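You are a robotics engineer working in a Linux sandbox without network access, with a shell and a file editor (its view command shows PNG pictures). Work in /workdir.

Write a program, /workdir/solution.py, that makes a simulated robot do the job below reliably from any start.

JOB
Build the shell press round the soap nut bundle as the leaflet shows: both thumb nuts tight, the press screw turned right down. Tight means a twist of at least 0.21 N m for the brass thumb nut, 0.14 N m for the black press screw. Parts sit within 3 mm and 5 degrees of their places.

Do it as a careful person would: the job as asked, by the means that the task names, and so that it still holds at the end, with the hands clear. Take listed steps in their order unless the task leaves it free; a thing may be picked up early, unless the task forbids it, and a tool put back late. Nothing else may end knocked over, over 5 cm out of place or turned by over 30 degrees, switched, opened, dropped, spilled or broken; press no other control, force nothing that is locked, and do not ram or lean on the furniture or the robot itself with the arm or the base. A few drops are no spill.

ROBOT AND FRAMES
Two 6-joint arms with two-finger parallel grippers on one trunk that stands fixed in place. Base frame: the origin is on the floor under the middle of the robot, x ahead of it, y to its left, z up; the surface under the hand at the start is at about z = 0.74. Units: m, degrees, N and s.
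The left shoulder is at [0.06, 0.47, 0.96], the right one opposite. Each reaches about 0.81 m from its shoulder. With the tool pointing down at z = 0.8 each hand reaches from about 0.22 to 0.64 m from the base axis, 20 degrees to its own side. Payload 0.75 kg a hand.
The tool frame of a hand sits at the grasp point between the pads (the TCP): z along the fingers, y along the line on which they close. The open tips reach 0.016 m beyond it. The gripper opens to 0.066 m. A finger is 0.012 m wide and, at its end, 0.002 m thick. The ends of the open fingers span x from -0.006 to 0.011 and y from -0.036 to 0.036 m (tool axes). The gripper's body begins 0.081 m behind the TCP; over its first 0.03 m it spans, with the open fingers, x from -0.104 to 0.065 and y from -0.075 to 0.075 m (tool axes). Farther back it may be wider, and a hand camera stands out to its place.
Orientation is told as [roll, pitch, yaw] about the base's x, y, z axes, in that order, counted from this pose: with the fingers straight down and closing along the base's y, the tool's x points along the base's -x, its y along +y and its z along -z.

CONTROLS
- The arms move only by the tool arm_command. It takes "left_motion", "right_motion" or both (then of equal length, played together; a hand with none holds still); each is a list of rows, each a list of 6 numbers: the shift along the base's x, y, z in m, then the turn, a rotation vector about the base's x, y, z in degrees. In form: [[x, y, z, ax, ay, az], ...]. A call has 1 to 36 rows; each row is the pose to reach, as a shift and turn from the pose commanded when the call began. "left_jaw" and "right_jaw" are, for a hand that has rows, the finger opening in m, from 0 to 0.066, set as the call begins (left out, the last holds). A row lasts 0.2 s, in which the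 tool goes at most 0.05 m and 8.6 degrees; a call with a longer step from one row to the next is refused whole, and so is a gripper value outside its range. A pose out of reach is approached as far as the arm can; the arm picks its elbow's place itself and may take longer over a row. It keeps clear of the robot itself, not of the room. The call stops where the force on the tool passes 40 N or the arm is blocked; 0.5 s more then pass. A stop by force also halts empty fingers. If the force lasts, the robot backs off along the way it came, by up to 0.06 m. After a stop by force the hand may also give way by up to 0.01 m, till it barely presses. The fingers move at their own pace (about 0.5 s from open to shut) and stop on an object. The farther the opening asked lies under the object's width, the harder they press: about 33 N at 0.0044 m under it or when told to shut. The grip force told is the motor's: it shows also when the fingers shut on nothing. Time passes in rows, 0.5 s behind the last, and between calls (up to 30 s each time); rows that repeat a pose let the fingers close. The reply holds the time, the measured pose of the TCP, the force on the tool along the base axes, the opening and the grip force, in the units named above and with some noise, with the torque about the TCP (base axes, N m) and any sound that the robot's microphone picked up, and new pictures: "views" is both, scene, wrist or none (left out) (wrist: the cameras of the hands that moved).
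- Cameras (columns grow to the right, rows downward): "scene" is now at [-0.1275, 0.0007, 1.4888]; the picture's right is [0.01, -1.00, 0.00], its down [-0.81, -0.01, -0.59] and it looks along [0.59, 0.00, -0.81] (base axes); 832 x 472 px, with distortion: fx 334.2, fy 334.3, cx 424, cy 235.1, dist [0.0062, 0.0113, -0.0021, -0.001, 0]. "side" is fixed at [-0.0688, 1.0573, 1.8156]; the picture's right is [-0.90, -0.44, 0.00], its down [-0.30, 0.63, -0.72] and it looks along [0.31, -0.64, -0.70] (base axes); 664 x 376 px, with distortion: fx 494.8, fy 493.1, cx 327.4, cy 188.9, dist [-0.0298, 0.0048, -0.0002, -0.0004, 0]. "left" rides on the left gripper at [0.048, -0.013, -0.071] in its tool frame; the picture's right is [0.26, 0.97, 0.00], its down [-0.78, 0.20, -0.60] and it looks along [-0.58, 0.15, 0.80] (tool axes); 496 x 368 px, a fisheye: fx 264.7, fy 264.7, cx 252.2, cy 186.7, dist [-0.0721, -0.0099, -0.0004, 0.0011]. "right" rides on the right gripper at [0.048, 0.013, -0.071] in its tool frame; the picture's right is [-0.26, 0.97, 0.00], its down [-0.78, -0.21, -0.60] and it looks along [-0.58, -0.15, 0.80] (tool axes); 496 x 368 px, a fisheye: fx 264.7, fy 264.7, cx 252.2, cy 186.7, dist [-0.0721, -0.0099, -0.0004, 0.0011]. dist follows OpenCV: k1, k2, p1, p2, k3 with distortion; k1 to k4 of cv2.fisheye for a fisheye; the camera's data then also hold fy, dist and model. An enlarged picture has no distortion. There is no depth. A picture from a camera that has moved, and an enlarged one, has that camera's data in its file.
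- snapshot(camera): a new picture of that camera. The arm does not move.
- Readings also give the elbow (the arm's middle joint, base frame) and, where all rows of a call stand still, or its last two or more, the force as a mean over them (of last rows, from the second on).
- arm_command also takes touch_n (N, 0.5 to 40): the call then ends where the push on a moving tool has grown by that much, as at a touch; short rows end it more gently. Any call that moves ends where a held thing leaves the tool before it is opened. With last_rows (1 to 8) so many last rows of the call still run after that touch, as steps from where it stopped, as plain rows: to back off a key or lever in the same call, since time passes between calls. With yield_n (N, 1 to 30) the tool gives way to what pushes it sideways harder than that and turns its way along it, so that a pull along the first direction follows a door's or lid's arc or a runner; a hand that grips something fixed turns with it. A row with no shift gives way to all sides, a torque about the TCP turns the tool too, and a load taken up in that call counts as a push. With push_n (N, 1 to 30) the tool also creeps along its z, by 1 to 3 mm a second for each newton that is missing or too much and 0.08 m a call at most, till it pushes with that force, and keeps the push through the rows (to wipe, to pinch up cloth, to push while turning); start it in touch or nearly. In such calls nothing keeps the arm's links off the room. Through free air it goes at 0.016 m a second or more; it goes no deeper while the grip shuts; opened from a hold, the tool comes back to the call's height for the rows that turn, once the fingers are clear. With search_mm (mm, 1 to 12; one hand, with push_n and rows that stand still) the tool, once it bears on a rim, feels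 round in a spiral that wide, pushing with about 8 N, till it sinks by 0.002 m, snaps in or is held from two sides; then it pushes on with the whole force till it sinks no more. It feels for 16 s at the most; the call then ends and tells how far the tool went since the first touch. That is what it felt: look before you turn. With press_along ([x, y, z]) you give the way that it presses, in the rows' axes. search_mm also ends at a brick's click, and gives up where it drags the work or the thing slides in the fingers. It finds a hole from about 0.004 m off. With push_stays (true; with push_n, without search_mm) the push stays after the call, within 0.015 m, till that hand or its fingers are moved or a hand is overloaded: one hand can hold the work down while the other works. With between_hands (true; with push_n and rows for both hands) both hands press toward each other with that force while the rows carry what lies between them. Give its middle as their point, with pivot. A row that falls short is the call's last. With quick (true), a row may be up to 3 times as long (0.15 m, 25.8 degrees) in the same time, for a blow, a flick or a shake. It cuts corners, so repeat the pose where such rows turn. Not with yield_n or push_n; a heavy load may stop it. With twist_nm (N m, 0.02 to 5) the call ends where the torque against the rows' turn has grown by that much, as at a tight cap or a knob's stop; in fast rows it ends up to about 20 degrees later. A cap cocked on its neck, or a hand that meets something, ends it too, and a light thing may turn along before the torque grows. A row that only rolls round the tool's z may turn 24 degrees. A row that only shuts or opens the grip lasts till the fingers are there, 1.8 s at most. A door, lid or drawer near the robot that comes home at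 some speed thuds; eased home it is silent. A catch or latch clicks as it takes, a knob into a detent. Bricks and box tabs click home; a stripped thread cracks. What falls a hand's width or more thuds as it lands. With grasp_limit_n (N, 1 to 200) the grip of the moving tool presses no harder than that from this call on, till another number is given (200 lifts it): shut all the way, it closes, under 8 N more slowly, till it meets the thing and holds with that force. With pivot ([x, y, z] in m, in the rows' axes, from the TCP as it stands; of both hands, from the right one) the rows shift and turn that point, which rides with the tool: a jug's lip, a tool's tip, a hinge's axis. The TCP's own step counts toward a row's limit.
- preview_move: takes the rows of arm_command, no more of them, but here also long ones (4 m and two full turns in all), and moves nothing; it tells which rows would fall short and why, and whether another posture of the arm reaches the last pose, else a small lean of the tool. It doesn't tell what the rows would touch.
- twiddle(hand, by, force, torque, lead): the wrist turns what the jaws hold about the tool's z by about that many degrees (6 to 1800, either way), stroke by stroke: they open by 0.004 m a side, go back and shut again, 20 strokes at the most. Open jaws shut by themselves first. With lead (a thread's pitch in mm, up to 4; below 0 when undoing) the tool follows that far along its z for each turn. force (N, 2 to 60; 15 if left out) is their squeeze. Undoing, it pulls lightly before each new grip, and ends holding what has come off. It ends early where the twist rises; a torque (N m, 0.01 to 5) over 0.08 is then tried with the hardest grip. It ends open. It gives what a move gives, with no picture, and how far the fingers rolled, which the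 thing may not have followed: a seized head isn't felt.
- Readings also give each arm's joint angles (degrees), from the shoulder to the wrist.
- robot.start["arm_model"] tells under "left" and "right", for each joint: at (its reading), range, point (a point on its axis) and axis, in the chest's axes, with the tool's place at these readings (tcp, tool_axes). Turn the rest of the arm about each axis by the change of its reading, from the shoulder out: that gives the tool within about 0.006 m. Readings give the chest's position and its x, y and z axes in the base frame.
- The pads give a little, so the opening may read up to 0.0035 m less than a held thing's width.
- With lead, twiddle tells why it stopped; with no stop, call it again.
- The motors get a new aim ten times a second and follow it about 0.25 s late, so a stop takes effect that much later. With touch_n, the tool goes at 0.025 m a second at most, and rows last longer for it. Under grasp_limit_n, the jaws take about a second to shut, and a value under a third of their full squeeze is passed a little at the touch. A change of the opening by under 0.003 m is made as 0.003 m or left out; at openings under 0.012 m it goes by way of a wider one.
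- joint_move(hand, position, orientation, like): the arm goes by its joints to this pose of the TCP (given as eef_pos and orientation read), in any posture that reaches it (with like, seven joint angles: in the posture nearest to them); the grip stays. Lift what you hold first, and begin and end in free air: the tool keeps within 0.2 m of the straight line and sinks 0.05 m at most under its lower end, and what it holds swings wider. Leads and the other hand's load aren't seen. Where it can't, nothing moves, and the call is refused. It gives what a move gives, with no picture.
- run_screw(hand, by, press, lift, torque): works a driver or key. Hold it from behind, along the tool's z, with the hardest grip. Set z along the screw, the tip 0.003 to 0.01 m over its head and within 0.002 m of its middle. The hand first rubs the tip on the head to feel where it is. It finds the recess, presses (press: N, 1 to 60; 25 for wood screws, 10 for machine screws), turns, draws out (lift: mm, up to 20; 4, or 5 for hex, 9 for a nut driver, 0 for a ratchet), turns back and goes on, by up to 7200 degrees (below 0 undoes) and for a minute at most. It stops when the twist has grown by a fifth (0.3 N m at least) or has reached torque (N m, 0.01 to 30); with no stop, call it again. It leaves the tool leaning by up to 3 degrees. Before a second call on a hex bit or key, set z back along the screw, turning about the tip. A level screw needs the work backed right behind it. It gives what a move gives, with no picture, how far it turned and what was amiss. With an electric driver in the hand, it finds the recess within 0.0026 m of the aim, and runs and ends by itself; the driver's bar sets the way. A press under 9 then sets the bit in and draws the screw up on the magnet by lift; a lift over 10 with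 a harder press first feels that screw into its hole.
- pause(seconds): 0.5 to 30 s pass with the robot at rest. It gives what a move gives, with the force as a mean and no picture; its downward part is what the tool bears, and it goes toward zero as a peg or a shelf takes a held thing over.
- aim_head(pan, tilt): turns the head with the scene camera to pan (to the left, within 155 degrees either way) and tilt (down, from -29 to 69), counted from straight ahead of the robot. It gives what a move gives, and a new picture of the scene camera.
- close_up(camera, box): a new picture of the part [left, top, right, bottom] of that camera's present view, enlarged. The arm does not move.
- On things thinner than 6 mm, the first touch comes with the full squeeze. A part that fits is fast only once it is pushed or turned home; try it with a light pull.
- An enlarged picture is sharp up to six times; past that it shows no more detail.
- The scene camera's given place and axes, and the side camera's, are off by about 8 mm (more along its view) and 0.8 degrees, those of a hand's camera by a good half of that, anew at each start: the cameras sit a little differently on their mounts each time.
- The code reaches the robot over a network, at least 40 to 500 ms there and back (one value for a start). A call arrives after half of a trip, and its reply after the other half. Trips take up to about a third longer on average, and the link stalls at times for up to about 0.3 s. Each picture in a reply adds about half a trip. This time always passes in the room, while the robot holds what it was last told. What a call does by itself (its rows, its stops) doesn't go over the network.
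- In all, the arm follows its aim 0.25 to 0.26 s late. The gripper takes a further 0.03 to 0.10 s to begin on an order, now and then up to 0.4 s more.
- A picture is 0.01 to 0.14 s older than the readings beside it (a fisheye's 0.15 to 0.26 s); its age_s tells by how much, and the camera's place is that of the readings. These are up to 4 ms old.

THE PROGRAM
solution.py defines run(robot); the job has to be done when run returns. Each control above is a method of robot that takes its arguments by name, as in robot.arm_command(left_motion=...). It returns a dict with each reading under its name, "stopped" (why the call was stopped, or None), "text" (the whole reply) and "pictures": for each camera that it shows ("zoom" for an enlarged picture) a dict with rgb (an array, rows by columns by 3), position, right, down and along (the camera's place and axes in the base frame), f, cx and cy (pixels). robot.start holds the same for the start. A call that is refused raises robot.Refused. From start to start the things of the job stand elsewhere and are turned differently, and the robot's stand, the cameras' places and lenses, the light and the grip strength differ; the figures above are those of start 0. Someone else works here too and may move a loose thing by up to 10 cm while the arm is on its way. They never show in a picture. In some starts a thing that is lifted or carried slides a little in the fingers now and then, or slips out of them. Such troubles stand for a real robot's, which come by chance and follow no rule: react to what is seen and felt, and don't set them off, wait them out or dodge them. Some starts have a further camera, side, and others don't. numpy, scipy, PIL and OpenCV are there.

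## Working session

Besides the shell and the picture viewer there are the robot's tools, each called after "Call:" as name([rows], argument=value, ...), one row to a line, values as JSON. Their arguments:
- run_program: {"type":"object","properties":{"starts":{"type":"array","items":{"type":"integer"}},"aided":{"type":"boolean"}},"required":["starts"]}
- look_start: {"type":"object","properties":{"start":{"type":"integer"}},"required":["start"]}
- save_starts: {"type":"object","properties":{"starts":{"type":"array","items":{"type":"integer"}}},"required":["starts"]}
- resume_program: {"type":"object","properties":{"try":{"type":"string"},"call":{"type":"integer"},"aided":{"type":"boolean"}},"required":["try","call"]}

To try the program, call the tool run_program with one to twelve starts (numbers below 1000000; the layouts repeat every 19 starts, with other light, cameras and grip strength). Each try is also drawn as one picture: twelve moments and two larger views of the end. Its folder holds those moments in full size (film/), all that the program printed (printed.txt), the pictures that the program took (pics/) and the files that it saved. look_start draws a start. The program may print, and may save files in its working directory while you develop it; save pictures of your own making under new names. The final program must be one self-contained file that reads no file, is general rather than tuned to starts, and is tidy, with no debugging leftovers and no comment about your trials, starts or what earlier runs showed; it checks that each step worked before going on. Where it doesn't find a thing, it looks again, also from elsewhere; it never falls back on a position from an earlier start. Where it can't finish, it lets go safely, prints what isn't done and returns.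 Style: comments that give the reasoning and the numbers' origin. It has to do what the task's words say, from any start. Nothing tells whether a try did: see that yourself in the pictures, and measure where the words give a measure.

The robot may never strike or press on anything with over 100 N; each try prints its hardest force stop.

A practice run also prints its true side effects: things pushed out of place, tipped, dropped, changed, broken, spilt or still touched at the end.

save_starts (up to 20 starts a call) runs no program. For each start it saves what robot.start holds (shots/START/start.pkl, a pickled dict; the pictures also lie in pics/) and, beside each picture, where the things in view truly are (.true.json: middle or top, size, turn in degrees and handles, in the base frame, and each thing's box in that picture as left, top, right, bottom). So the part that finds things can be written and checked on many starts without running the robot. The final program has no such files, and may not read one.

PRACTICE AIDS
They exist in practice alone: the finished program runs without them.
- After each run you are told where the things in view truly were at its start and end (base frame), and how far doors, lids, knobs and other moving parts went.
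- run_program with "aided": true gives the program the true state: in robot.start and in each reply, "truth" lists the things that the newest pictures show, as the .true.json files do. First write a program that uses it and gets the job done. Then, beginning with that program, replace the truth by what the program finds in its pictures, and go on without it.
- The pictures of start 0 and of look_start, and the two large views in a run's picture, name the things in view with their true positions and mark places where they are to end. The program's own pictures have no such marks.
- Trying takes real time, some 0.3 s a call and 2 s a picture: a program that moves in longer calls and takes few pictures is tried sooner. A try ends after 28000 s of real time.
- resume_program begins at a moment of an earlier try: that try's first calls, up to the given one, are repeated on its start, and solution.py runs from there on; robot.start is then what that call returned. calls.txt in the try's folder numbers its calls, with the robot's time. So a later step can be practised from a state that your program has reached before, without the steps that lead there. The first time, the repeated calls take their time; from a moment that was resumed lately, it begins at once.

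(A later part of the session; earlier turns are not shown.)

```bash
cd /workdir && cat src/cell.py
```

```text
# ----------------------------------------------------------------------------
# What is where, and how a hand can get at it
# ----------------------------------------------------------------------------

# Where the frame is delivered, an upright hand does not reach over it. On the strip of table between the robot
# and the board both arms do, and a little to the right of the middle the right one reaches both posts.
STATION = 0.26, -0.04
STAGES = 8  # the frame's way there is checked at so many poses, about 35 mm apart

# Degrees between the tool and a part's axis; the large ones are for a part that has fallen over.
LEANS = [0] + [side * lean for lean in (8, 15, 22, 30, 38, 45, 52, 58, 75, 90, 105, 120, 135, 150, 165)
               for side in (1, -1)]
# The bridge may lie rolled against its rests. Up to 22 degrees askew, the slope of its diagonal, a squeeze rights it.
SKEWS = 0, 10, -10, 18, -18


class Part(Body):
    """A loose part. Given in mm: its width, the height at which it is gripped, its seat on the frame, and
    how far above the seat it first meets its mate. lean is how many degrees the tool may lean to fit it,
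    and twist how tight it is to be, in N m, if it has a thread."""

    def __init__(self, name, shape, width, grip, seat, entry, lean, twist=0.0):
        super().__init__(name, shape)
        self.width, self.grip, self.entry, self.lean, self.twist = width * MM, grip * MM, entry * MM, lean, twist
        self.seat = pose(np.array(seat) * MM)
        self.opening = min(self.width + 24 * MM, Arm.OPEN)
        self.any_turn = name != 'bridge'
        self.has_play = self.any_turn and not twist  # on its seat, it may lie a millimetre or two off centre
        # How far above its seat it is let go. The fingers do not fit into the basket with the bundle, and
        # a threaded part only goes on as far as the start of its thread, where it stays.
        self.let_go = {'bundle': 37, 'nut': 7.5, 'screw': 11.5}.get(name, 0) * MM
        self.stays = self.let_go if twist else 0.0
        self.found = False    # its pose is known
        self.strayed = False  # it has been lost since a hand's camera saw it, so it may lie any way up
        self.placed = False   # it sits on its seat or on the start of its thread
        self.captive = False  # it has been seen to run down its thread
        self.fitted = False

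    def grasp(self, lean=0, skew=0):
        """The tool's pose in the part's axes. The jaws close square to the part's axis, or so many degrees askew;
        then they bear on two of its edges, and go a little deeper to reach the lower one."""
        axes = rot([skew * DEG, 0, 0]) @ tool_axes(0, lean * DEG)
        return pose(UP * (self.grip - abs(skew) / 6 * MM) - axes @ PAD, axes)

    def depth(self, grasp):
        """How far the fingertips reach past the nearest point of the part, but for the bridge's far ends."""
        return TIP - apply(inv(grasp), self.shape.skin[np.abs(self.shape.skin[:, 0]) < 35 * MM])[:, 2].min()

    def like(self, goal, near):
        """The goal, turned about its axis as close to near as the part's symmetry allows."""
        turn = heading(goal[:3, :3].T @ swing(near[:3, 2], goal[:3, 2]) @ near[:3, 0])
        return goal @ pose(axes=about_z(turn if self.any_turn else round(turn / math.pi) * math.pi))

    def bed_down(self):
        """Counts the part as fitted: from now on it is known to lie level, at its seat's height."""
        aside = (self.local - self.seat)[:3, 3] * (1, 1, 0) * self.has_play
        self.local, self.fitted = shifted(self.like(self.seat, self.local), aside), True

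    def lose(self):
        self.hang_on(None)
        self.found, self.placed, self.strayed = False, False, True


def kit():
    """The parts in the leaflet's order. Each seat is the sum of the heights of what lies under it."""
    nut = nut_shape()
    return [Part('cup', cup_shape(), 59, 32, (0, 0, 16), 5, 22),
            Part('sieve', sieve_shape(), 59, 11.5, (0, 0, 54), 6, 15),
            Part('basket', basket_shape(), 48, 36, (0, 0, 64), 6, 22),
            Part('bundle', bundle_shape(), 39, 16, (0, 0, 64), 48, 15),
            Part('ram', ram_shape(), 18, 24.5, (0, 0, 94), 18, 15),
            Part('bridge', bridge_shape(), 30, 7, (0, 0, 129.6), 21, 15),
            Part('nut', nut, 27.6, 9, (66, 0, 141.4), 9.2, 22, twist=0.21),
            Part('nut', nut, 27.6, 9, (-66, 0, 141.4), 9.2, 22, twist=0.21),
            Part('screw', screw_shape(), 43, 44.5, (0, 0, 125.5), 17.5, 22, twist=0.14)]


def post_grip(frame, arm, post, height, lean, aside):
    """The hand on a post, leaning away from its shoulder; the post lies well inside the fingertips."""
    at = apply(frame, (post * POST, 0, height))
    return pose(at, tool_axes(heading(at - arm.linkage.shoulder) + aside, lean)) @ pose((0, 0, 3 * MM))


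class Cell:
    """The things on the table and the arms among them."""

    def __init__(self, arms):
        self.arms = arms
        self.board, self.frame, self.parts = Body('board', board_shape()), Body('frame', frame_shape()), kit()
        self.leaflet = Body('leaflet', Shape().block((-240, 180, 0), (240, 400, 350)), parent=self.board)
        stands = Shape().block((161, -103, 8), (239, -67, 18)).tube(0, 10, 8, 30, (200, 80))
        self.stands = Body('stands', stands, parent=self.board)
        # The table, and the box round the arms' base plate that the robot keeps its hands out of. preview_move
        # shows that box to end at x = 168 and z = 840; the rest is for the error of the arms' readings.
        self.room = Body('room', Shape().block((-500, -1000, 0), (1500, 1000, TABLE / MM))
                         .block((-500, -600, 0), (185, 600, 845)))

    def standing(self):
        """Everything whose place is known and that no hand holds."""
        held = [arm.held for arm in self.arms]
        return [self.board, self.frame] + [part for part in self.parts if part.found and part not in held]

    def scenery(self):
        """Everything that can hide something."""
        return self.standing() + [body for arm in self.arms for body in (*arm.fingers, arm.held) if body]

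    def obstacles(self, but=None):
        return [body for body in self.standing()[1:] if body is not but]

    def seat(self, part, above=0.0):
        return shifted(self.frame.pose @ part.seat, UP * above)

    def off_seat(self, part):
        """The part's offset from its seat: sideways, upwards, and the tilt."""
        off = inv(self.seat(part)) @ part.pose
        return np.linalg.norm(off[:2, 3]), off[2, 3], angle_between(off[:3, 2], UP)

    def sits(self, part, above):
        """Whether the part is so far above its seat, within the job's 3 mm and 5 degrees. The bundle need only lie
        roughly upright in the basket, which centres it within 2.6 mm: the ram cannot sit unless it has levelled it."""
        sideways, height, tilt = np.array(self.off_seat(part)) / ((3, 3, 7) if part.name == 'bundle' else 1)
        return math.hypot(sideways, height - above) < 2.8 * MM and tilt < 4.5 * DEG

    # Clearances

    def gaps(self, bodies, obstacles):
        """The clearance of each of the bodies from the fixtures (first) and from each of the obstacles."""
        table = []
        for body in bodies:
            fixed = min(other.shape.distance(apply(inv(other.pose) @ body.pose, body.shape.skin))
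                        for other in (self.room, self.board, self.leaflet))
            table.append([fixed] + [gap(body, other) for other in obstacles])
        return np.array(table)

    def crowding(self, arm, T, way, opening, obstacles):
        """A cost for how near the hand comes to things at T and on its way there; infinite if it hits them."""
        worst = np.min([self.gaps(arm.stand_ins(shifted(T, way * share), opening), obstacles)
                        for share in (0, 0.5, 1)], axis=0) / MM
        bulk, fingers = worst[:2], worst[2:]
        if bulk.min() < 6 or fingers.min() < 0.3:
            return math.inf
        return ((np.maximum(25 - bulk, 0) / 10) ** 2).sum() + ((np.maximum(12 - fingers, 0) / 8) ** 2).sum()

    def route(self, arm, T, opening):
        """Joint angles that take the hand up, over everything and down to T."""
        load = arm.held and (arm.held.shape, arm.held.local)
        other = next(other for other in self.arms if other is not arm)
        obstacles, start = self.obstacles() + other.stand_ins(other.hand.pose, other.opening), arm.hand.pose

        def clearance(path):
            poses = [arm.error.true(arm.linkage.forward(q)) for q in path]
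            return min(self.gaps(arm.stand_ins(at, opening, load), obstacles).min() for at in poses)

        wanted = 22 * MM  # a fast move lags and cuts corners by about half of this
        first, last = (min(clearance([q]), wanted) for q in (arm.expected, arm.joints_for(T)))
        if last < -4 * MM:
            raise Setback('the %s hand has no room where it is to go' % arm.name)
        offers = []
        for height in min(start[2, 3], T[2, 3]) + np.arange(0, 0.3, 0.03):
            up, over = (arm.linkage.drawn_in(shifted(at, UP * max(height - at[2, 3], 0)),
                                             max(arm.linkage.stretch(at), 0.95)) for at in (start, T))
            rising, falling = arm.straight(up), arm.straight(T, over)
            steps = np.linalg.norm(difference(over, up) * np.repeat([1, 0.1], 3)) / 0.02
            across = list(np.linspace(rising[-1], arm.joints_for(over), 3 + int(steps))[1:])
            spare = clearance(across) - wanted
            if spare > -15 * MM:
                spare = min(spare, clearance(rising) - first + 3 * MM, clearance(falling) - last + 3 * MM)
            if min(q[4] for q in rising + falling) < min(3 * DEG, arm.expected[4] - 1 * DEG):  # a straight wrist
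                spare -= 10 * MM
            offers.append((spare, rising + across + falling))
            if spare > 0:
                break
        spare, path = max(offers, key=lambda offer: offer[0])
        if spare < -12 * MM:
            raise Setback('the %s hand has no clear way' % arm.name)
        return path

    # Grips on the parts

    def best_grip(self, arm, part, place, grasp, rise=0.0):
        """The cost and pose of the best way for an arm to hold the part at a place: the grasp, at any turn about
        the part's axis. With a rise the part is lowered that far; otherwise the hand comes along its fingers."""
        offers = []
        for turn in np.arange(0, 360, 10 if part.any_turn else 180) * DEG:
            T = place @ pose(axes=about_z(turn)) @ grasp
            way = UP * rise if rise else -T[:3, 2] * 60 * MM
            strain = arm.strain(T) if T[2, 2] < -0.45 else math.inf  # a flatter hand lies on the table
            if strain < math.inf:
                offers.append((max(strain, arm.strain(shifted(T, way))), T, way))
        best, obstacles = (math.inf, None), self.obstacles(but=part)
        for strain, T, way in sorted(offers, key=lambda offer: offer[0]):
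            if strain >= best[0]:
                break
            cost = strain + self.crowding(arm, T, way, part.opening, obstacles)
            if cost < best[0]:
                best = cost, T
        return best[0] + (angle_between(grasp[:3, 2], -UP) / (20 * DEG)) ** 2, best[1]

    def grips(self, part, place, ways, rise=0.0):
        """Those of the ways (arm, lean and skew) that can hold the part at a place, with their cost and pose."""
        found = {way: self.best_grip(way[0], part, place, part.grasp(*way[1:]), rise) for way in ways}
        return {way: grip for way, grip in found.items() if grip[0] < math.inf}

    def ways(self, most, skews=(0,)):
        return [way for way in itertools.product(self.arms, LEANS, skews) if abs(way[1]) <= most]

    def fitting(self, part):
        """Where the part is let go on the frame, and from how far above that it comes."""
        return self.seat(part, part.let_go), part.entry - part.let_go + 10 * MM

    def free_places(self, part):
        """Flat places where the part can stand clear of everything else, the roomiest and nearest first."""
        middle, others = self.board.position, self.obstacles(but=part) + [self.stands]
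        offers = []
        for xy in grid((STATION[0], middle[1] - 0.28), (middle[0] + 0.06, middle[1] + 0.28), 35 * MM):
            for axes in [np.eye(3)] if part.any_turn else [about_z(a * DEG) for a in (0, 45, 90, 135)]:
                trial = Body('trial', part.shape, pose(stood([self.board], part.shape, axes, xy), axes))
                within = inside(self.board, apply(trial.pose, part.shape.skin))
                astride = within.min() < 8 * MM and within.max() > -8 * MM
                room = 0 if astride else min(gap(trial, other, 0.06) for other in others)
                if room > 25 * MM:
                    offers.append((np.linalg.norm(xy - (0.36, 0)) / 0.15 - min(room, 0.06) / 0.02, trial.pose))
        return [T for _, T in sorted(offers, key=lambda offer: offer[0])]

    def stopovers(self, part, picks, places, tilt, onward_ways):
        """Offers to set the part down so many degrees tilted, where another grip can take it on.

        From under 45 degrees a part drops back onto its foot, but for the screw, whose foot is its tip.
        """
        offers, count = [], 0
        for upright, turn in itertools.product(places, range(0, 360, 30) if 0 < tilt < 180 else [0]):
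            axes = rot(about_z(turn * DEG)[:, 1] * tilt * DEG) @ upright[:3, :3]
            place = pose(stood([self.board], part.shape, axes, upright[:2, 3]), axes)
            rest = upright if tilt < 45 else place
            drop = apply(place, part.shape.middle)[2] - apply(rest, part.shape.middle)[2]
            downs = self.grips(part, place, picks) if drop < 15 * MM else {}
            onward = downs and self.grips(part, rest, onward_ways)
            if onward:
                count += 1
                further = drop / (3 * MM) + min(cost for cost, _ in onward.values())
                offers += [(picks[way][0] + cost + further, way, picks[way][1], place, T)
                           for way, (cost, T) in downs.items()]
            if count == 6:
                break
        return offers

    def plan(self, part):
        """How to move the part next: arm, grasp, the hand's pose at the part, the part's next place (None for
        its seat) and the hand's pose there. If no one grip serves both ends, it is set down in between, as
        nearly upright as the wrist can turn it."""
        seat, rise = self.fitting(part)
        fits = self.grips(part, seat, self.ways(part.lean), rise)
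        offers = [(cost + fits[way][0], way, T, None, fits[way][1])
                  for way, (cost, T) in self.grips(part, part.pose, fits).items()]
        if fits and not offers:
            picks = self.grips(part, part.pose, self.ways(180) if part.any_turn else self.ways(45, SKEWS))
            picks = dict(sorted(picks.items(), key=lambda item: item[1][0])[:6])
            places = self.free_places(part) if picks else []
            tilts = {'bridge': [12, 20], 'screw': [66, 90, 180]}.get(part.name, [20, 40, 70, 90, 100, 180])
            for tilt in [0] + tilts:
                onward = self.ways(tilt - 35) if tilt > 45 else [way for way in fits if abs(way[1]) < 10]
                offers = offers or self.stopovers(part, picks, places[:10] if tilt else places, tilt, onward)
        if not offers:
            raise Setback('no arm can bring the %s to its place' % part.name)
        _, (arm, lean, skew), *poses = min(offers, key=lambda offer: offer[0])
        return arm, part.grasp(lean, skew), *poses

    def plan_put_aside(self, arm):
        """A place for the held part, and the hand's pose there."""
        for tilt, upright in itertools.product((0, 40, 90), self.free_places(arm.held)):
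            axes = about_z(heading(upright[:3, 3] - arm.linkage.shoulder)) @ about_y(tilt * DEG)
            place = pose(stood([self.board], arm.held.shape, axes, upright[:2, 3]), axes) if tilt else upright
            cost, T = self.best_grip(arm, arm.held, place, inv(arm.held.local))
            if cost < math.inf:
                return place, T
        raise Setback('there is no room to put the %s down' % arm.held.name)

    def plan_over_seat(self, part):
        """The arm that stands best upright over the part on the frame, and its hand's pose."""
        grips = self.grips(part, self.seat(part, part.let_go), self.ways(0))
        if not grips:
            raise Setback('no arm reaches over the %s' % part.name)
        (arm, *_), (_, T) = min(grips.items(), key=lambda item: item[1][0])
        return arm, T

    # Dragging the frame

    def frame_in_place(self, margin):
        """Whether the frame is off the board, with its posts abreast, within margin of the places it may be given."""
        frame = self.frame
        off = np.abs(frame.position[:2] - STATION - (0, 7.5 * MM)) - (0, 22.5 * MM)
        on_board = inside(self.board, apply(frame.pose, frame.shape.skin)).max() > -2 * MM
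        return off.max() < margin and abs(frame.pose[0, 0]) * POST < margin and not on_board

    def drag_path(self, post):
        """A cost, and the stages by which the frame comes to its station with this post to the left.
        The path may bow and end a little aside, and the frame may turn early or late, so that it shoves nothing."""
        others = [part for part in self.standing()[2:] if part.parent is None] + [self.stands]
        points = np.vstack([apply(body.pose, body.shape.skin) for body in others])
        offers = []
        for aside, bow, haste in itertools.product((0, 15, -15, 30), (0, 0.12, -0.12, 0.24, -0.24), (1, 0.5, 2)):
            goal = pose((STATION[0], STATION[1] + aside * MM, TABLE), about_z(post * math.pi / 2))
            shift, turn = difference(goal, self.frame.pose).reshape(2, 3)
            stages = [nudged(self.frame.pose, np.r_[shift * s + np.cross(UP, shift) * bow * math.sin(math.pi * s),
                                                    turn * s ** haste]) for s in np.linspace(0, 1, STAGES + 1)[1:]]
            room = np.array([-inside(Body('trial', self.frame.shape, T), points).max() for T in stages])
            shoving = np.maximum(12 - room / MM, 0) / 6
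            cost = shoving.sum() + 4 * shoving[-1] + abs(aside) / 10 + abs(bow) * 8 + (haste != 1) + 8 * abs(turn[2])
            offers.append((cost, stages))
        return min(offers, key=lambda offer: offer[0])

    def post_grips(self, arm, post):
        """The ways for an arm to hold a post of the frame, low down so that dragging does not tip it."""
        grips = []
        for height, lean, aside in itertools.product((70, 82), (24, 30, 37, 45, 55), (0, 12, -12, 24, -24)):
            way = (post, height * MM, lean * DEG, aside * DEG)
            T = post_grip(self.frame.pose, arm, *way)
            strain = max(arm.strain(T), arm.strain(T @ pose((0, 0, -80 * MM))))
            if strain < math.inf:
                crowding = self.crowding(arm, T, -T[:3, 2] * 50 * MM, 40 * MM, self.obstacles())
                grips.append((strain + crowding + (height - 70) / 10, way))
        return [grip for grip in grips if grip[0] < math.inf]

    def can_hold(self, frame, arm, way, margin):
        """Whether, with the frame at that pose, the hand on its post is in reach and clear of things."""
        T = post_grip(frame, arm, *way)
        if arm.strain(T) == math.inf:
            return False
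        now, self.frame.pose = self.frame.pose, frame
        gaps = self.gaps(arm.stand_ins(T, 40 * MM), self.obstacles())
        self.frame.pose = now
        return gaps[:2].min() > margin / 3 and gaps[2:].min() > 0

    @staticmethod
    def hands_apart(frame, ways, margin):
        hands = [arm.stand_ins(post_grip(frame, arm, *way), 40 * MM) for arm, way in ways.items()]
        return len(hands) == 1 or all(gap(a, b) > margin for a, b in itertools.product(*hands))

    def plan_drag(self):
        """The hands' grips on the posts and the frame's stages. Best are two hands that can go all the way;
        one alone cannot steer, and only brings the far post into reach."""
        left, right = self.arms
        grips = {(arm, post): self.post_grips(arm, post) for arm in self.arms for post in (1, -1)}
        offers = []
        for post in (1, -1):
            path_cost, stages = self.drag_path(post)

            def options(arm, held):
                return [(cost, leading(lambda T: self.can_hold(T, arm, way, 12 * MM), stages), {arm: way})
                        for cost, way in grips[arm, held]]

            lefts, rights = options(left, post), options(right, -post)
            offers += [(path_cost + a + b, min(m, n), {**one, **other}, stages)
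                       for a, m, one in lefts for b, n, other in rights]
            offers += [(path_cost + cost + 100, n, ways, stages) for cost, n, ways in lefts + rights]
        # Each stage short of the goal costs 5. The hands' gap to each other can only shorten the way further.
        best = math.inf, None, None
        for cost, count, ways, stages in sorted(offers, key=lambda offer: offer[0] - 5 * offer[1]):
            if cost - 5 * count >= best[0]:
                break
            count = leading(lambda T: self.hands_apart(T, ways, 12 * MM), [self.frame.pose] + stages[:count]) - 1
            if count > 0 and cost - 5 * count < best[0]:
                best = cost - 5 * count, ways, stages
        if best[0] == math.inf:
            raise Setback('no hand reaches a post of the frame')
        return best[1:]


def leading(test, items):
    """How many of the first items pass the test."""
    return len(list(itertools.takewhile(test, items)))
```

```bash
cd /workdir && cat src/eyes.py; cat build.sh dev.sh lg.sh sum.sh
```

```text
# ----------------------------------------------------------------------------
# Seeing
# ----------------------------------------------------------------------------

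class Eyes:
    """Keeps the cell's picture of the world true, with the head camera and the hands' cameras.

    A shape in its right pose has a support of 0.8 to 0.95, and in a wrong one seldom more than 0.5.
    """

    def __init__(self, motion, cell):
        self.motion, self.cell = motion, cell
        self.head = self.head_pose = None
        self.mirages = []

    def close_up(self, camera, box):
        return self.motion.call('close_up', camera=camera, box=[int(v) for v in box])['pictures']['zoom']

    def calibrate(self, arm):
        """Finds where the camera sits on the hand, from the outline of the fingers."""
        views = [(Picture(self.close_up(arm.name, (120, 70, 390, 290))), arm.camera)]
        fit = Fit(views, arm.fingers, {arm.camera: freedom(5, 0.45)}, []).search().refine(4)
        if fit.support() < 0.5:
            fit.undo()
            raise Setback('the %s camera does not show its fingers' % arm.name)

    def survey(self):
        """Looks over the table with the head camera; both hands must be out of its way."""
        cell, first = self.cell, self.head_pose is None
        if first:
            self.head = self.motion.call('aim_head', pan=0, tilt=54)['pictures']['scene']
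            self.motion.call('pause', seconds=0.5)
        # Four overlapping close-ups cover the work area at 2.7 times the camera's own resolution.
        middles = [np.array([self.head['cx'], self.head['cy']]) + self.head['f'] * np.array(at)
                   for at in itertools.product((-0.3, 0.3), (-0.14, 0.19))]
        half = self.head['f'] * np.array([0.31, 0.176])
        tiles = [self.close_up('scene', (*(middle - half), *(middle + half))) for middle in middles]
        survey = Survey(mosaic(tiles), self.mirages)
        if first:
            if not survey.find_board(cell.board):
                raise Setback('the parts board is not in sight')
        else:
            survey.camera.pose = self.head_pose
            survey.find_board_again(cell.board)
        scenery = cell.standing()
        if not first and fit_part(survey.view_of(cell.frame), cell.frame, scenery, 6, 2, 4) > 0.6:
            survey.strike_out(cell.frame)
        elif survey.find([cell.frame], [cell.board]):
            raise Setback('the frame is not in sight')
        self.head_pose = survey.camera.pose
        for part in scenery[2:]:
            # What sits on the frame is partly hidden in it, and is better known from close by.
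            if part.placed and not (part.fitted or part.captive):
                before = part.local
                if fit_part(survey.view_of(part), part, scenery, 3, 6, 10) < 0.5:
                    part.lose()
                else:
                    part.local = before
            elif not part.placed and fit_part(survey.view_of(part), part, scenery, 3, 6, 10) < 0.72:
                part.lose()
        self.find_the_rest(survey)

    def survey_from(self, arm):
        """Looks for the missing parts with a hand's camera, in the part of its picture above the fingers."""
        self.look(arm)
        survey = Survey(Picture(self.close_up(arm.name, (50, 20, 450, 250))), self.mirages, arm.camera)
        survey.strike_out_edges(self.cell.board)
        survey.strike_out(self.cell.frame)
        self.find_the_rest(survey)

    def find_the_rest(self, survey):
        cell = self.cell
        # The part whose turn it is may have been dropped onto its seat.
        for part in [part for part in cell.parts if not part.fitted][:1]:
            if part.strayed and not part.found:
                part.pose = cell.seat(part, part.stays)
                support = fit_part(survey.view_of(part), part, cell.standing() + [part], 3, 8, 3)
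                part.found = support - survey.discredit(part) > 0.62
        known = cell.standing()
        for part in known[2:]:
            survey.strike_out(part)
        wanted = [part for part in cell.parts if not part.found]
        missing = survey.find(wanted, known)
        for part in wanted:
            part.found = part not in missing

    def look(self, arm, focus=None):
        """Finds where the hand truly is among the things in view, and what it holds or is about to take."""
        cell = self.cell
        picture = Picture(self.motion.call('snapshot', camera=arm.name)['pictures'][arm.name])
        views = [(picture, arm.camera)]
        landmarks, doubt = cell.standing(), arm.error.doubt(arm.read)
        steady = [body for body in landmarks if body is not focus or body.parent is None]
        Fit(views, steady, {arm.hand: doubt}, cell.scenery()).search().refine()
        subject = focus or arm.held
        if subject:
            middle = apply(inv(arm.camera.pose), subject.middle)
            half = np.clip(1.2 * subject.shape.radius / np.linalg.norm(middle) * picture.focal[0], 60, 130)
            centre = np.clip(picture.project(middle), half, picture.size - half)
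            views.append((Picture(self.close_up(arm.name, (*(centre - half), *(centre + half)))), arm.camera))
        if arm.held:
            self.find_in_hand(arm, views[-1:])
        if focus:
            self.find_focus(focus, views[-1:])
        # At last everything at once, as the head camera left each thing a millimetre or so off. The heights
        # of the frame and of what is fitted to it are known, and they keep the hand's height from drifting.
        free = {arm.hand: doubt, cell.frame: freedom((1, 1, 0), (0, 0, 0.7))}
        for part in landmarks[2:]:
            if part.parent is None:
                free[part] = freedom((1, 1, 0.3), (0, 0, 0 if part.shape.round else 0.7))
            elif not part.fitted:
                free[part] = freedom((1, 1, 2))
            elif part.has_play:
                free[part] = freedom((0.4, 0.4, 0))
        fit = Fit(views, landmarks, free, cell.scenery())
        fit.covariance *= 0.3 ** 2
        if fit.refine().support() < 0.45:
            fit.undo()
            raise Setback('the %s camera does not show what it should' % arm.name)
        arm.error.learn(arm.read, arm.hand.pose, doubt @ np.linalg.inv(fit.information[:6, :6]) @ doubt.T)

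    def find_focus(self, body, views):
        before, scenery = body.local, self.cell.scenery()
        if body is self.cell.frame:
            support = fit_part(views, body, scenery, 4, 2, 6)
        elif body.parent is None:
            support = fit_part(views, body, scenery, 4, 8, 6)
            if body.strayed and body.any_turn:
                support = turn_over(views, body, scenery)
            body.strayed &= support < 0.6
        else:
            spin = {'bridge': 1, 'screw': 20}.get(body.name, 0)
            free = freedom((1.5, 1.5, 2), (3, 3, spin), body.pose[:3, :3], body.middle - body.position)
            Fit(views, [body], {body: free}, scenery).search().refine()
            support = support_of(views, body, scenery)
        if support < 0.6:
            body.local = before
            if body is not self.cell.frame and body.strayed:
                self.mirages.append(body.middle)
            raise Setback('the %s is not where it was' % body.name)

    def find_in_hand(self, arm, views):
        """A part mostly sits as it was taken, but it may have slid along the pads or swung between them."""
        part, pad, scenery = arm.held, apply(arm.hand.pose, PAD), self.cell.scenery()
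        offers, before = [(0.45, None)], part.local
        for loose in (1, 3, 6):
            part.local = before
            free = freedom((1.2 * loose, 0.7, 1.2 * loose), (1.5, 2.5 * loose, 1.5), arm.hand.pose[:3, :3],
                           pad - part.position)
            Fit(views, [part], {part: free}, scenery).search().refine()
            offers.append((support_of(views, part, scenery) - 0.015 * loose, part.local))
            if offers[-1][0] > 0.8:
                break
        best = max(offers, key=lambda offer: offer[0])[1]
        part.local = before if best is None else best
        if best is None:
            raise Setback('the %s does not show in the hand' % part.name)
#!/bin/sh
# build.sh extra...   -> solution.py
cd /workdir && cat src/geom.py src/parts.py src/fit.py src/find.py src/kin.py src/arm.py "$@" > solution.py && python3 -m py_compile solution.py && wc -l solution.py
#!/bin/sh
# dev.sh [run ck code]  -> solution.py with the logging wrapper
cd /workdir && ./build.sh src/cell.py src/eyes.py src/job.py exp/wrap.py
if [ -n "$1" ]; then printf 'RESUME = ("%s", %s, """%s""")\n' "$1" "$2" "$3" >> solution.py; fi
#!/bin/sh
# lg.sh runprefix [from] [to] [width]
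d=$(ls -d /workdir/runs/$1* | head -1)
sed 's/  */ /g; s/\[ /[/g; s/^ //; s/arm_com //' $d/log.txt | awk -v a=${2:-0} -v b=${3:-99999} '($1+0>=a && $1+0<=b) || $1 !~ /^[0-9]+$/' | cut -c1-${4:-230}
#!/bin/sh
# sum.sh runprefix : plan lines, setbacks and end of each log
for d in /workdir/runs/$1*; do echo "## $(basename $d)"; grep -E 'SETBACK|END|Error|TEXT' $d/log.txt | sed 's/  */ /g; s/!! SETBACK in //' | cut -c1-${2:-150} | head -${3:-12}; done
```

```bash
cd /workdir && cat src/job.py
```

```text
# ----------------------------------------------------------------------------
# The job
# ----------------------------------------------------------------------------

SPIN = 160 * DEG  # a stroke on a thread runs from -SPIN to SPIN; the last joint ends at 180 degrees
FULL_GRIP = 200   # the value of grasp_limit_n that lifts the limit


class Job:
    """The steps of the leaflet."""

    def __init__(self, robot):
        self.motion = Motion(robot)
        self.arms = self.motion.arms
        self.cell = Cell(self.arms)
        self.eyes = Eyes(self.motion, self.cell)

    # Moving about

    @staticmethod
    def rest_pose(arm):
        """In front of the shoulder, out of the head camera's view of the table."""
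        return pose((0.25, -0.5 * arm.side, 1.05), DOWN)

    def at_rest(self, arm):
        return np.linalg.norm(arm.hand.position - self.rest_pose(arm)[:3, 3]) < 0.05

    def park(self, arms):
        for arm in arms:
            if not self.at_rest(arm):
                self.travel(arm, self.rest_pose(arm))

    def make_way_for(self, arm):
        self.park([other for other in self.arms if other is not arm])

    def travel(self, arm, T, opening=None):
        path = self.cell.route(arm, T, max(arm.opening, opening or 0))
        self.motion.follow({arm: path}, speed=0.7 if arm.held else 1.0, jaws=opening, hold=2)
        self.check_hold(arm)

    def shift(self, arm, way):
        """A short straight move that gives way towards the shoulder where the arm's reach ends."""
        self.motion.move(arm, arm.linkage.drawn_in(shifted(arm.hand.pose, way), 0.985), speed=0.3, hold=2)

    def settle(self, arm, T, within, point=PAD, tries=5):
        """Brings a point of the hand to its place at T; within is the miss allowed along each tool axis in mm."""
        self.motion.move(arm, T, speed=0.3, hold=1)
        for number in range(tries):
            if arm.miss(T, within, point) < 1 + 0.15 * number:
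                break
            self.motion.peck(arm, T, -T[:3, 2] * 5 * MM)

    @staticmethod
    def check_hold(arm):
        if arm.held and not arm.grips(arm.held):
            part = arm.let_go()
            part.lose()
            raise Setback('the %s is not in the %s hand' % (part.name, arm.name))

    def overview(self):
        self.park(self.arms)
        self.eyes.survey()

    def prepare(self):
        for arm in self.arms:
            self.motion.anchor(arm)
        self.motion.follow({arm: [arm.joints_for(self.rest_pose(arm))] for arm in self.arms}, jaws=45 * MM, hold=3)
        for arm in self.arms:
            self.eyes.calibrate(arm)
        self.eyes.survey()

    # Step 1: the frame

    def bring_frame(self, margin=18 * MM):
        frame = self.cell.frame
        for _ in range(6):
            if self.cell.frame_in_place(margin):
                frame.pose = pose((*frame.position[:2], TABLE), about_z(heading(frame.pose[:, 0])))
                return
            self.park(self.arms)
            ways, stages = self.cell.plan_drag()
            self.take_posts(ways)
            self.drag(ways, stages)
            self.leave_posts(list(ways))
            self.overview()
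        raise Setback('the frame does not come to where the arms can work on it')

    def take_posts(self, ways):
        frame = self.cell.frame
        for arm, way in ways.items():
            self.travel(arm, post_grip(frame.pose, arm, *way) @ pose((0, 0, -80 * MM)), 40 * MM)
            self.eyes.look(arm, frame)
            self.motion.move(arm, post_grip(frame.pose, arm, *way) @ pose((0, 0, -40 * MM)), speed=0.5, hold=2)
            self.eyes.look(arm, frame)
            self.settle(arm, post_grip(frame.pose, arm, *way), (3, 2, 3))
        self.motion.jaws(ways, 0.0)
        if not self.on_posts(ways):
            raise Setback('a hand missed its post')

    @staticmethod
    def on_posts(arms):
        return all(11 * MM < arm.opening < 17 * MM for arm in arms)  # a post is 14 mm thick

    def drag(self, ways, stages):
        """Slides the frame along the stages as far as these grips go. The soft arms trail their command, so they
        are led by an imagined frame that is moved on by what the real one still lacks."""
        cell, frame, steered = self.cell, self.cell.frame, len(ways) == 2
        start = led = frame.pose
        offsets = {arm: arm.hand.position - post_grip(start, arm, *way)[:3, 3] for arm, way in ways.items()}

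        def to_go(T):
            return np.linalg.norm((stages[-1] - T)[:2, 3])

        def headings():
            return np.array([heading(frame.pose[:3, :3].T @ arm.hand.axis) for arm in ways])

        first = headings()
        for number in range(24 if steered else 3):
            aim = next((T for T in stages if to_go(T) < to_go(frame.pose) - 20 * MM), stages[-1])
            lack, lead = difference(aim, frame.pose), difference(led, frame.pose)
            if to_go(frame.pose) < 5 * MM and abs(lack[5]) < 5 * DEG or np.linalg.norm(lead[:2]) > 35 * MM:
                break
            share = 30 * MM / max(np.linalg.norm(lack[:2]), 37 * MM)
            turn = np.clip(0.8 * lack[5], -18 * DEG - lead[5], 18 * DEG - lead[5]) * steered
            step = np.r_[lack[:2] * share, -lead[2], 0, 0, turn]
            led, real = nudged(led, step), nudged(frame.pose, step)
            if number and not (cell.hands_apart(real, ways, 6 * MM) and all(
                    cell.can_hold(real, arm, way, 6 * MM) and arm.strain(post_grip(led, arm, *way)) < math.inf
                    for arm, way in ways.items())):
                break
            try:
                self.motion.follow({arm: arm.straight(shifted(post_grip(led, arm, *way), offsets[arm]))
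                                    for arm, way in ways.items()}, speed=0.3, touching=True)
            except Setback:  # a post has slipped out, or the frame has met something: look again
                break
            posts = {way[0]: arm.hand.position - 3 * MM * arm.hand.axis - offsets[arm] for arm, way in ways.items()}
            axes = about_z(heading(posts[1] - posts[-1])) if steered else start[:3, :3]
            middle = np.mean([at - post * POST * axes[:, 0] for post, at in posts.items()], axis=0)
            frame.pose = pose((*middle[:2], surface([cell.board], middle)), axes)
            # A post that turns between the pads rolls towards the tips, by 5 mm in 40 degrees.
            if not self.on_posts(ways) or np.abs(wrap(headings() - first)).max() > 35 * DEG:
                break

    def leave_posts(self, arms):
        self.motion.relax(arms)
        self.motion.jaws(arms, 40 * MM)
        self.motion.follow({arm: arm.straight(arm.hand.pose @ pose((0, 0, -60 * MM))) for arm in arms}, speed=0.5)

    # Steps 2 to 9: taking the parts and putting them in

    def seek(self, part):
        """Looks for a missing part again from the head, and then from each side of the table with the hands."""
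        self.overview()
        for (y, turn), arm in itertools.product(((-0.15, 0), (-0.15, 50), (-0.35, 0), (-0.4, 70)), self.arms):
            if part.found:
                break
            self.make_way_for(arm)
            self.travel(arm, pose((0.26, arm.side * y, 1.02), tool_axes(arm.side * turn * DEG)), Arm.OPEN)
            with contextlib.suppress(Setback):  # too little that is known shows from there
                self.eyes.survey_from(arm)
        if not part.found:
            raise Setback('the %s is nowhere in sight' % part.name)

    def pick(self, arm, part, grasp, T):
        """Takes the part with the hand at about T. Returns False if from close by it lies otherwise than planned."""
        planned, clear = T @ inv(grasp), part.depth(grasp)

        def grip(back=0.0):
            return part.like(part.pose, planned) @ grasp @ pose((0, 0, -back))

        self.make_way_for(arm)
        self.travel(arm, grip(clear + 36 * MM), part.opening)
        self.eyes.look(arm, part)
        if angle_between(part.axis, planned[:3, 2]) > 12 * DEG:
            return False
        self.motion.move(arm, grip(clear + 3 * MM), speed=0.4, hold=2)
        self.eyes.look(arm, part)
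        spare = (part.opening - part.width) / 2 / MM
        if arm.miss(grip(clear), (5, spare / 3, 10)) > 1:
            self.settle(arm, grip(clear), (3, spare / 3, 4))
        self.settle(arm, grip(), (1.6, 2, 1.5))
        self.motion.jaws([arm], 0.0)
        arm.take(part)
        self.check_hold(arm)
        self.shift(arm, UP * 35 * MM)
        self.check_hold(arm)
        return True

    @staticmethod
    def hand_for(arm, place, planned):
        """The hand's pose, turned as planned, that brings the held part to the place."""
        part = arm.held
        return part.like(place, planned @ part.local) @ inv(part.local)

    def set_down(self, arm, place, planned):
        def at(height):
            return shifted(self.hand_for(arm, place, planned), UP * height)

        self.travel(arm, at(25 * MM))
        with contextlib.suppress(Setback):  # the soft arm also finds the table unseen
            self.eyes.look(arm)
        self.settle(arm, at(6 * MM), (3, 3, 3))
        self.motion.move(arm, at(-3 * MM), speed=0.1, touching=True, hold=1)
        part = self.release(arm)
        if place[2, 2] > 0.99:
            self.eyes.look(arm, part)
        else:  # let go tilted, it has dropped one way or the other
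            part.lose()

    def release(self, arm):
        self.check_hold(arm)
        self.motion.relax([arm])
        part = arm.let_go()
        self.open_and_leave(arm, part)
        return part

    def open_and_leave(self, arm, part):
        self.motion.jaws([arm], part.width + 14 * MM)
        self.shift(arm, -arm.hand.axis * (part.depth(inv(part.pose) @ arm.hand.pose) + 22 * MM))

    @staticmethod
    def viewpoint(arm, part, T):
        """T, or for the bridge, which hides the frame from straight above, a pose that looks past its edge."""
        return arm.linkage.drawn_in(T @ pose((0, -arm.side * 30 * MM, 0)), 0.985) if part.name == 'bridge' else T

    def line_up(self, arm, planned):
        """Holds the part a little over its mate and looks at both. Returns the hand's pose for fitting it,
        which is another than planned if the part has swung in the fingers."""
        cell, part = self.cell, arm.held
        seat, rise = cell.fitting(part)
        for _ in range(3):
            above = self.hand_for(arm, cell.seat(part, part.entry + 14 * MM), planned)
            self.travel(arm, self.viewpoint(arm, part, above))
            self.eyes.look(arm)
            if angle_between(self.hand_for(arm, seat, planned)[:3, 2], planned[:3, 2]) < 5 * DEG:
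                return planned
            cost, planned = cell.best_grip(arm, part, seat, inv(part.local), rise)
            if cost == math.inf:
                break
        raise Setback('the %s sits too crooked in the hand' % part.name)

    def insert(self, arm, planned):
        """Brings the held part over its seat and into its mate, trying again where it lands on the rim."""
        cell, part = self.cell, arm.held
        within = 0.9, 0.9, 2.5  # the fits have about 1 mm of play

        def at(height):
            return self.hand_for(arm, shifted(cell.seat(part), np.r_[aside, height]), planned)

        def press(height, speed=0.1):
            self.motion.move(arm, at(height), speed=speed, touching=True, hold=1)
            self.check_hold(arm)
            return cell.off_seat(part)[:2]

        for number in range(10):
            # From the fourth try on, the aim goes round by the golden angle.
            aside = (number > 2) * 1.1 * MM * np.array([math.cos(2.4 * number), math.sin(2.4 * number)])
            if number % 3 == 0:
                planned = self.line_up(arm, planned)
            self.settle(arm, at(part.entry + 4 * MM), within, part.local[:3, 3], tries=3)
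            if number % 3 == 0 and part.name != 'bridge':
                self.eyes.look(arm)
                if arm.miss(at(part.entry + 3 * MM), (0.9, 0.9, 4), part.local[:3, 3]) > 1:
                    self.settle(arm, at(part.entry + 3 * MM), within, part.local[:3, 3], tries=3)
            sideways, height = press(max(part.entry - 8 * MM, part.let_go - 5 * MM))
            if part.name == 'nut':  # it sinks only 1.5 mm onto its stud, but cannot stay on top if this well centred
                if height < part.entry - 1.2 * MM or height < part.entry + 0.5 * MM and sideways < 1.1 * MM:
                    return
            elif height < part.entry - 3 * MM:
                depth = part.entry - part.let_go
                if depth > 7 * MM:
                    height = press(part.let_go - (0 if part.name == 'bundle' else 4 * MM), speed=0.15)[1]
                if height < part.let_go + max(depth / 4, 3 * MM):
                    return
        raise Setback('the %s does not go into its place' % part.name)

    def check_placed(self, arm, part):
        """Looks whether the part sits on its seat, or on the start of its thread."""
        if part.name == 'bridge':
            self.motion.move(arm, self.viewpoint(arm, part, arm.hand.pose), speed=0.3, hold=2)
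        part.hang_on(self.cell.frame)
        try:
            self.eyes.look(arm, part)
            part.placed = self.cell.sits(part, part.stays)
        finally:
            if not part.placed:
                part.hang_on(None)
        return part.placed

    def hover(self, part):
        """Brings an open hand upright over the part on the frame."""
        arm, T = self.cell.plan_over_seat(part)
        self.make_way_for(arm)
        self.travel(arm, shifted(T, UP * (part.depth(part.grasp()) + 16 * MM)), part.width + 16 * MM)
        return arm

    def bring(self, part):
        for _ in range(8):
            if not part.found:
                self.seek(part)
            if part.strayed and np.linalg.norm(self.cell.off_seat(part)[:2]) < part.stays + 8 * MM:
                with contextlib.suppress(Setback):  # dropped onto its seat, it may sit well as it is
                    if self.check_placed(self.hover(part), part):
                        return
            arm, grasp, T, place, planned = self.cell.plan(part)
            if not self.pick(arm, part, grasp, T):
                continue
            if place is not None:
                self.set_down(arm, place, planned)
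                continue
            self.insert(arm, planned)
            self.release(arm)
            if part.name == 'bundle':  # it has fallen the last of the way
                part.pose = self.cell.seat(part)
            if self.check_placed(arm, part):
                return
        raise Setback('the %s does not come to sit right' % part.name)

    # Steps 8 and 9: the threads

    def take_hold(self, arm, part, spin, force):
        """Opens, turns the hand to spin, and takes the part where it has got to on its thread."""
        self.motion.roll(arm, spin, 23 * DEG, wait=3, jaws=part.width + 16 * MM)
        self.eyes.look(arm, part)
        grasp = part.grasp()
        T = part.like(pose(part.position), arm.hand.pose @ inv(grasp)) @ grasp
        if arm.miss(T, (1.5, 2.5, 2.2)) > 1:
            self.settle(arm, T, (1.5, 2.5, 2.2))
        self.motion.jaws([arm], 0.0, force)
        if not arm.grips(part):
            raise Setback('the hand has missed the %s' % part.name)

    def run_down(self, arm, part):
        """Turns the part, stroke by stroke, till it bears. The grip is light, so that the pads slip first there."""
        heights = []
        for _ in range(20):
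            self.take_hold(arm, part, -SPIN, 17)
            # The arm stands alike at each look, so its own readings best tell how far the part has come down.
            heights.append(apply(arm.read @ inv(arm.hand.pose), part.position)[2])
            near = self.cell.off_seat(part)[1] < 3.5 * MM
            part.captive |= near or heights[0] - heights[-1] > 1.5 * MM
            # Three strokes make 3.3 mm on the nuts' thread and 4.7 mm on the screw's.
            if len(heights) > 3 and heights[-4] - heights[-1] < 1.2 * MM:
                if near:  # it bears, but the pads slip before the twist shows
                    return
                if not part.captive:  # it is to be put on afresh
                    part.placed = part.strayed = False
                    part.hang_on(None)
                raise Setback('the %s does not run on its thread' % part.name)
            # A stop comes 0.25 s late, so the strokes are slower where the seat may come.
            stopped = self.motion.roll(arm, SPIN, (9 if near else 16) * DEG, twist_nm=0.09)
            self.motion.relax([arm])
            if stopped and near:
                return
        raise Setback('the %s does not come to bear' % part.name)

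    def wrench(self, arm, part, by, step, **options):
        """Takes the part afresh with the full grip, and turns the hand by so many degrees, step degrees a row.
        Returns whether the twist stopped it, and the twist read at the end."""
        self.take_hold(arm, part, min(arm.expected[5], 100 * DEG), FULL_GRIP)
        stopped = self.motion.roll(arm, arm.expected[5] + by * DEG, step * DEG, **options)
        twist = arm.twist
        self.motion.relax([arm])
        return stopped, twist

    def tighten(self, arm, part):
        """Twists till the robot has stopped twice at 0.065 N m more than is asked, which covers the wrist's friction.

        From where a part bears, that takes some 20 degrees; in a long turn that slips, the hand rolls off it.
        The pads hold about 0.009 N m for each newton of grip on a nut, so a weak grip slips near the twist asked.
        They hold more in a brisk turn, and under a lasting twist the nut creeps on by about 0.1 degrees a second.
        """
        stops, twists = 0, []
        while len(twists) < 2 + stops:
            stopped, twist = self.wrench(arm, part, 28, 1, twist_nm=part.twist + 0.065)
            stops += stopped
            if stops == 2:
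                return
            twists.append(twist)
        if part.name != 'nut' or not stops and max(twists) < 0.11:  # turning freely, it reads up to 0.05
            raise Setback('the %s is not tight yet' % part.name)
        self.wrench(arm, part, 48, 24)
        for _ in range(4):
            self.wrench(arm, part, 20, 0.2)

    def screw_on(self, part):
        arm = self.hover(part)
        self.run_down(arm, part)
        self.tighten(arm, part)
        self.open_and_leave(arm, part)
        self.eyes.look(arm, part)
        self.motion.anchor(arm)
        if not self.cell.sits(part, 0):
            raise Setback('the %s is not right down' % part.name)

    # The whole

    def fit(self, part):
        self.bring_frame(margin=28 * MM)  # once it is there, it is only fetched back if it has been moved
        if not part.placed:
            self.bring(part)
        if part.twist:
            self.screw_on(part)
        part.bed_down()

    def withdraw(self, arm):
        """Takes a hand away from whatever it was at; only a loose part that it holds comes along."""
        with contextlib.suppress(Setback):
            self.check_hold(arm)
        self.motion.relax([arm])
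        if not arm.held:
            self.motion.jaws([arm], arm.opening + 16 * MM)
        self.shift(arm, (UP if arm.held else -arm.hand.axis) * 55 * MM)
        self.motion.anchor(arm)

    def recover(self):
        """Empties the hands and looks afresh at where everything is."""
        for arm in self.arms:
            if not self.at_rest(arm):
                self.withdraw(arm)
        self.overview()
        for arm in self.arms:
            if arm.held:
                self.set_down(arm, *self.cell.plan_put_aside(arm))

    @staticmethod
    def persist(step, recover, attempts=9):
        """Does a step; after a setback, recovers and tries again."""
        for attempt in range(1, attempts + 1):
            try:
                if attempt > 1:
                    recover()
                return step()
            except Setback:
                if attempt == attempts:
                    raise

    def run(self):
        try:
            self.persist(self.prepare, lambda: None)
            self.persist(self.bring_frame, self.recover)
            for part in self.cell.parts:
                self.persist(functools.partial(self.fit, part), self.recover)
        except Setback as setback:
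            left = ', '.join(part.name for part in self.cell.parts if not part.fitted)
            print('The press is not finished: %s. Still to fit: %s.' % (setback, left))
            with contextlib.suppress(Setback):
                self.recover()
        with contextlib.suppress(Setback):
            self.persist(lambda: self.park(self.arms), self.recover)


def run(robot):
    Job(robot).run()
```

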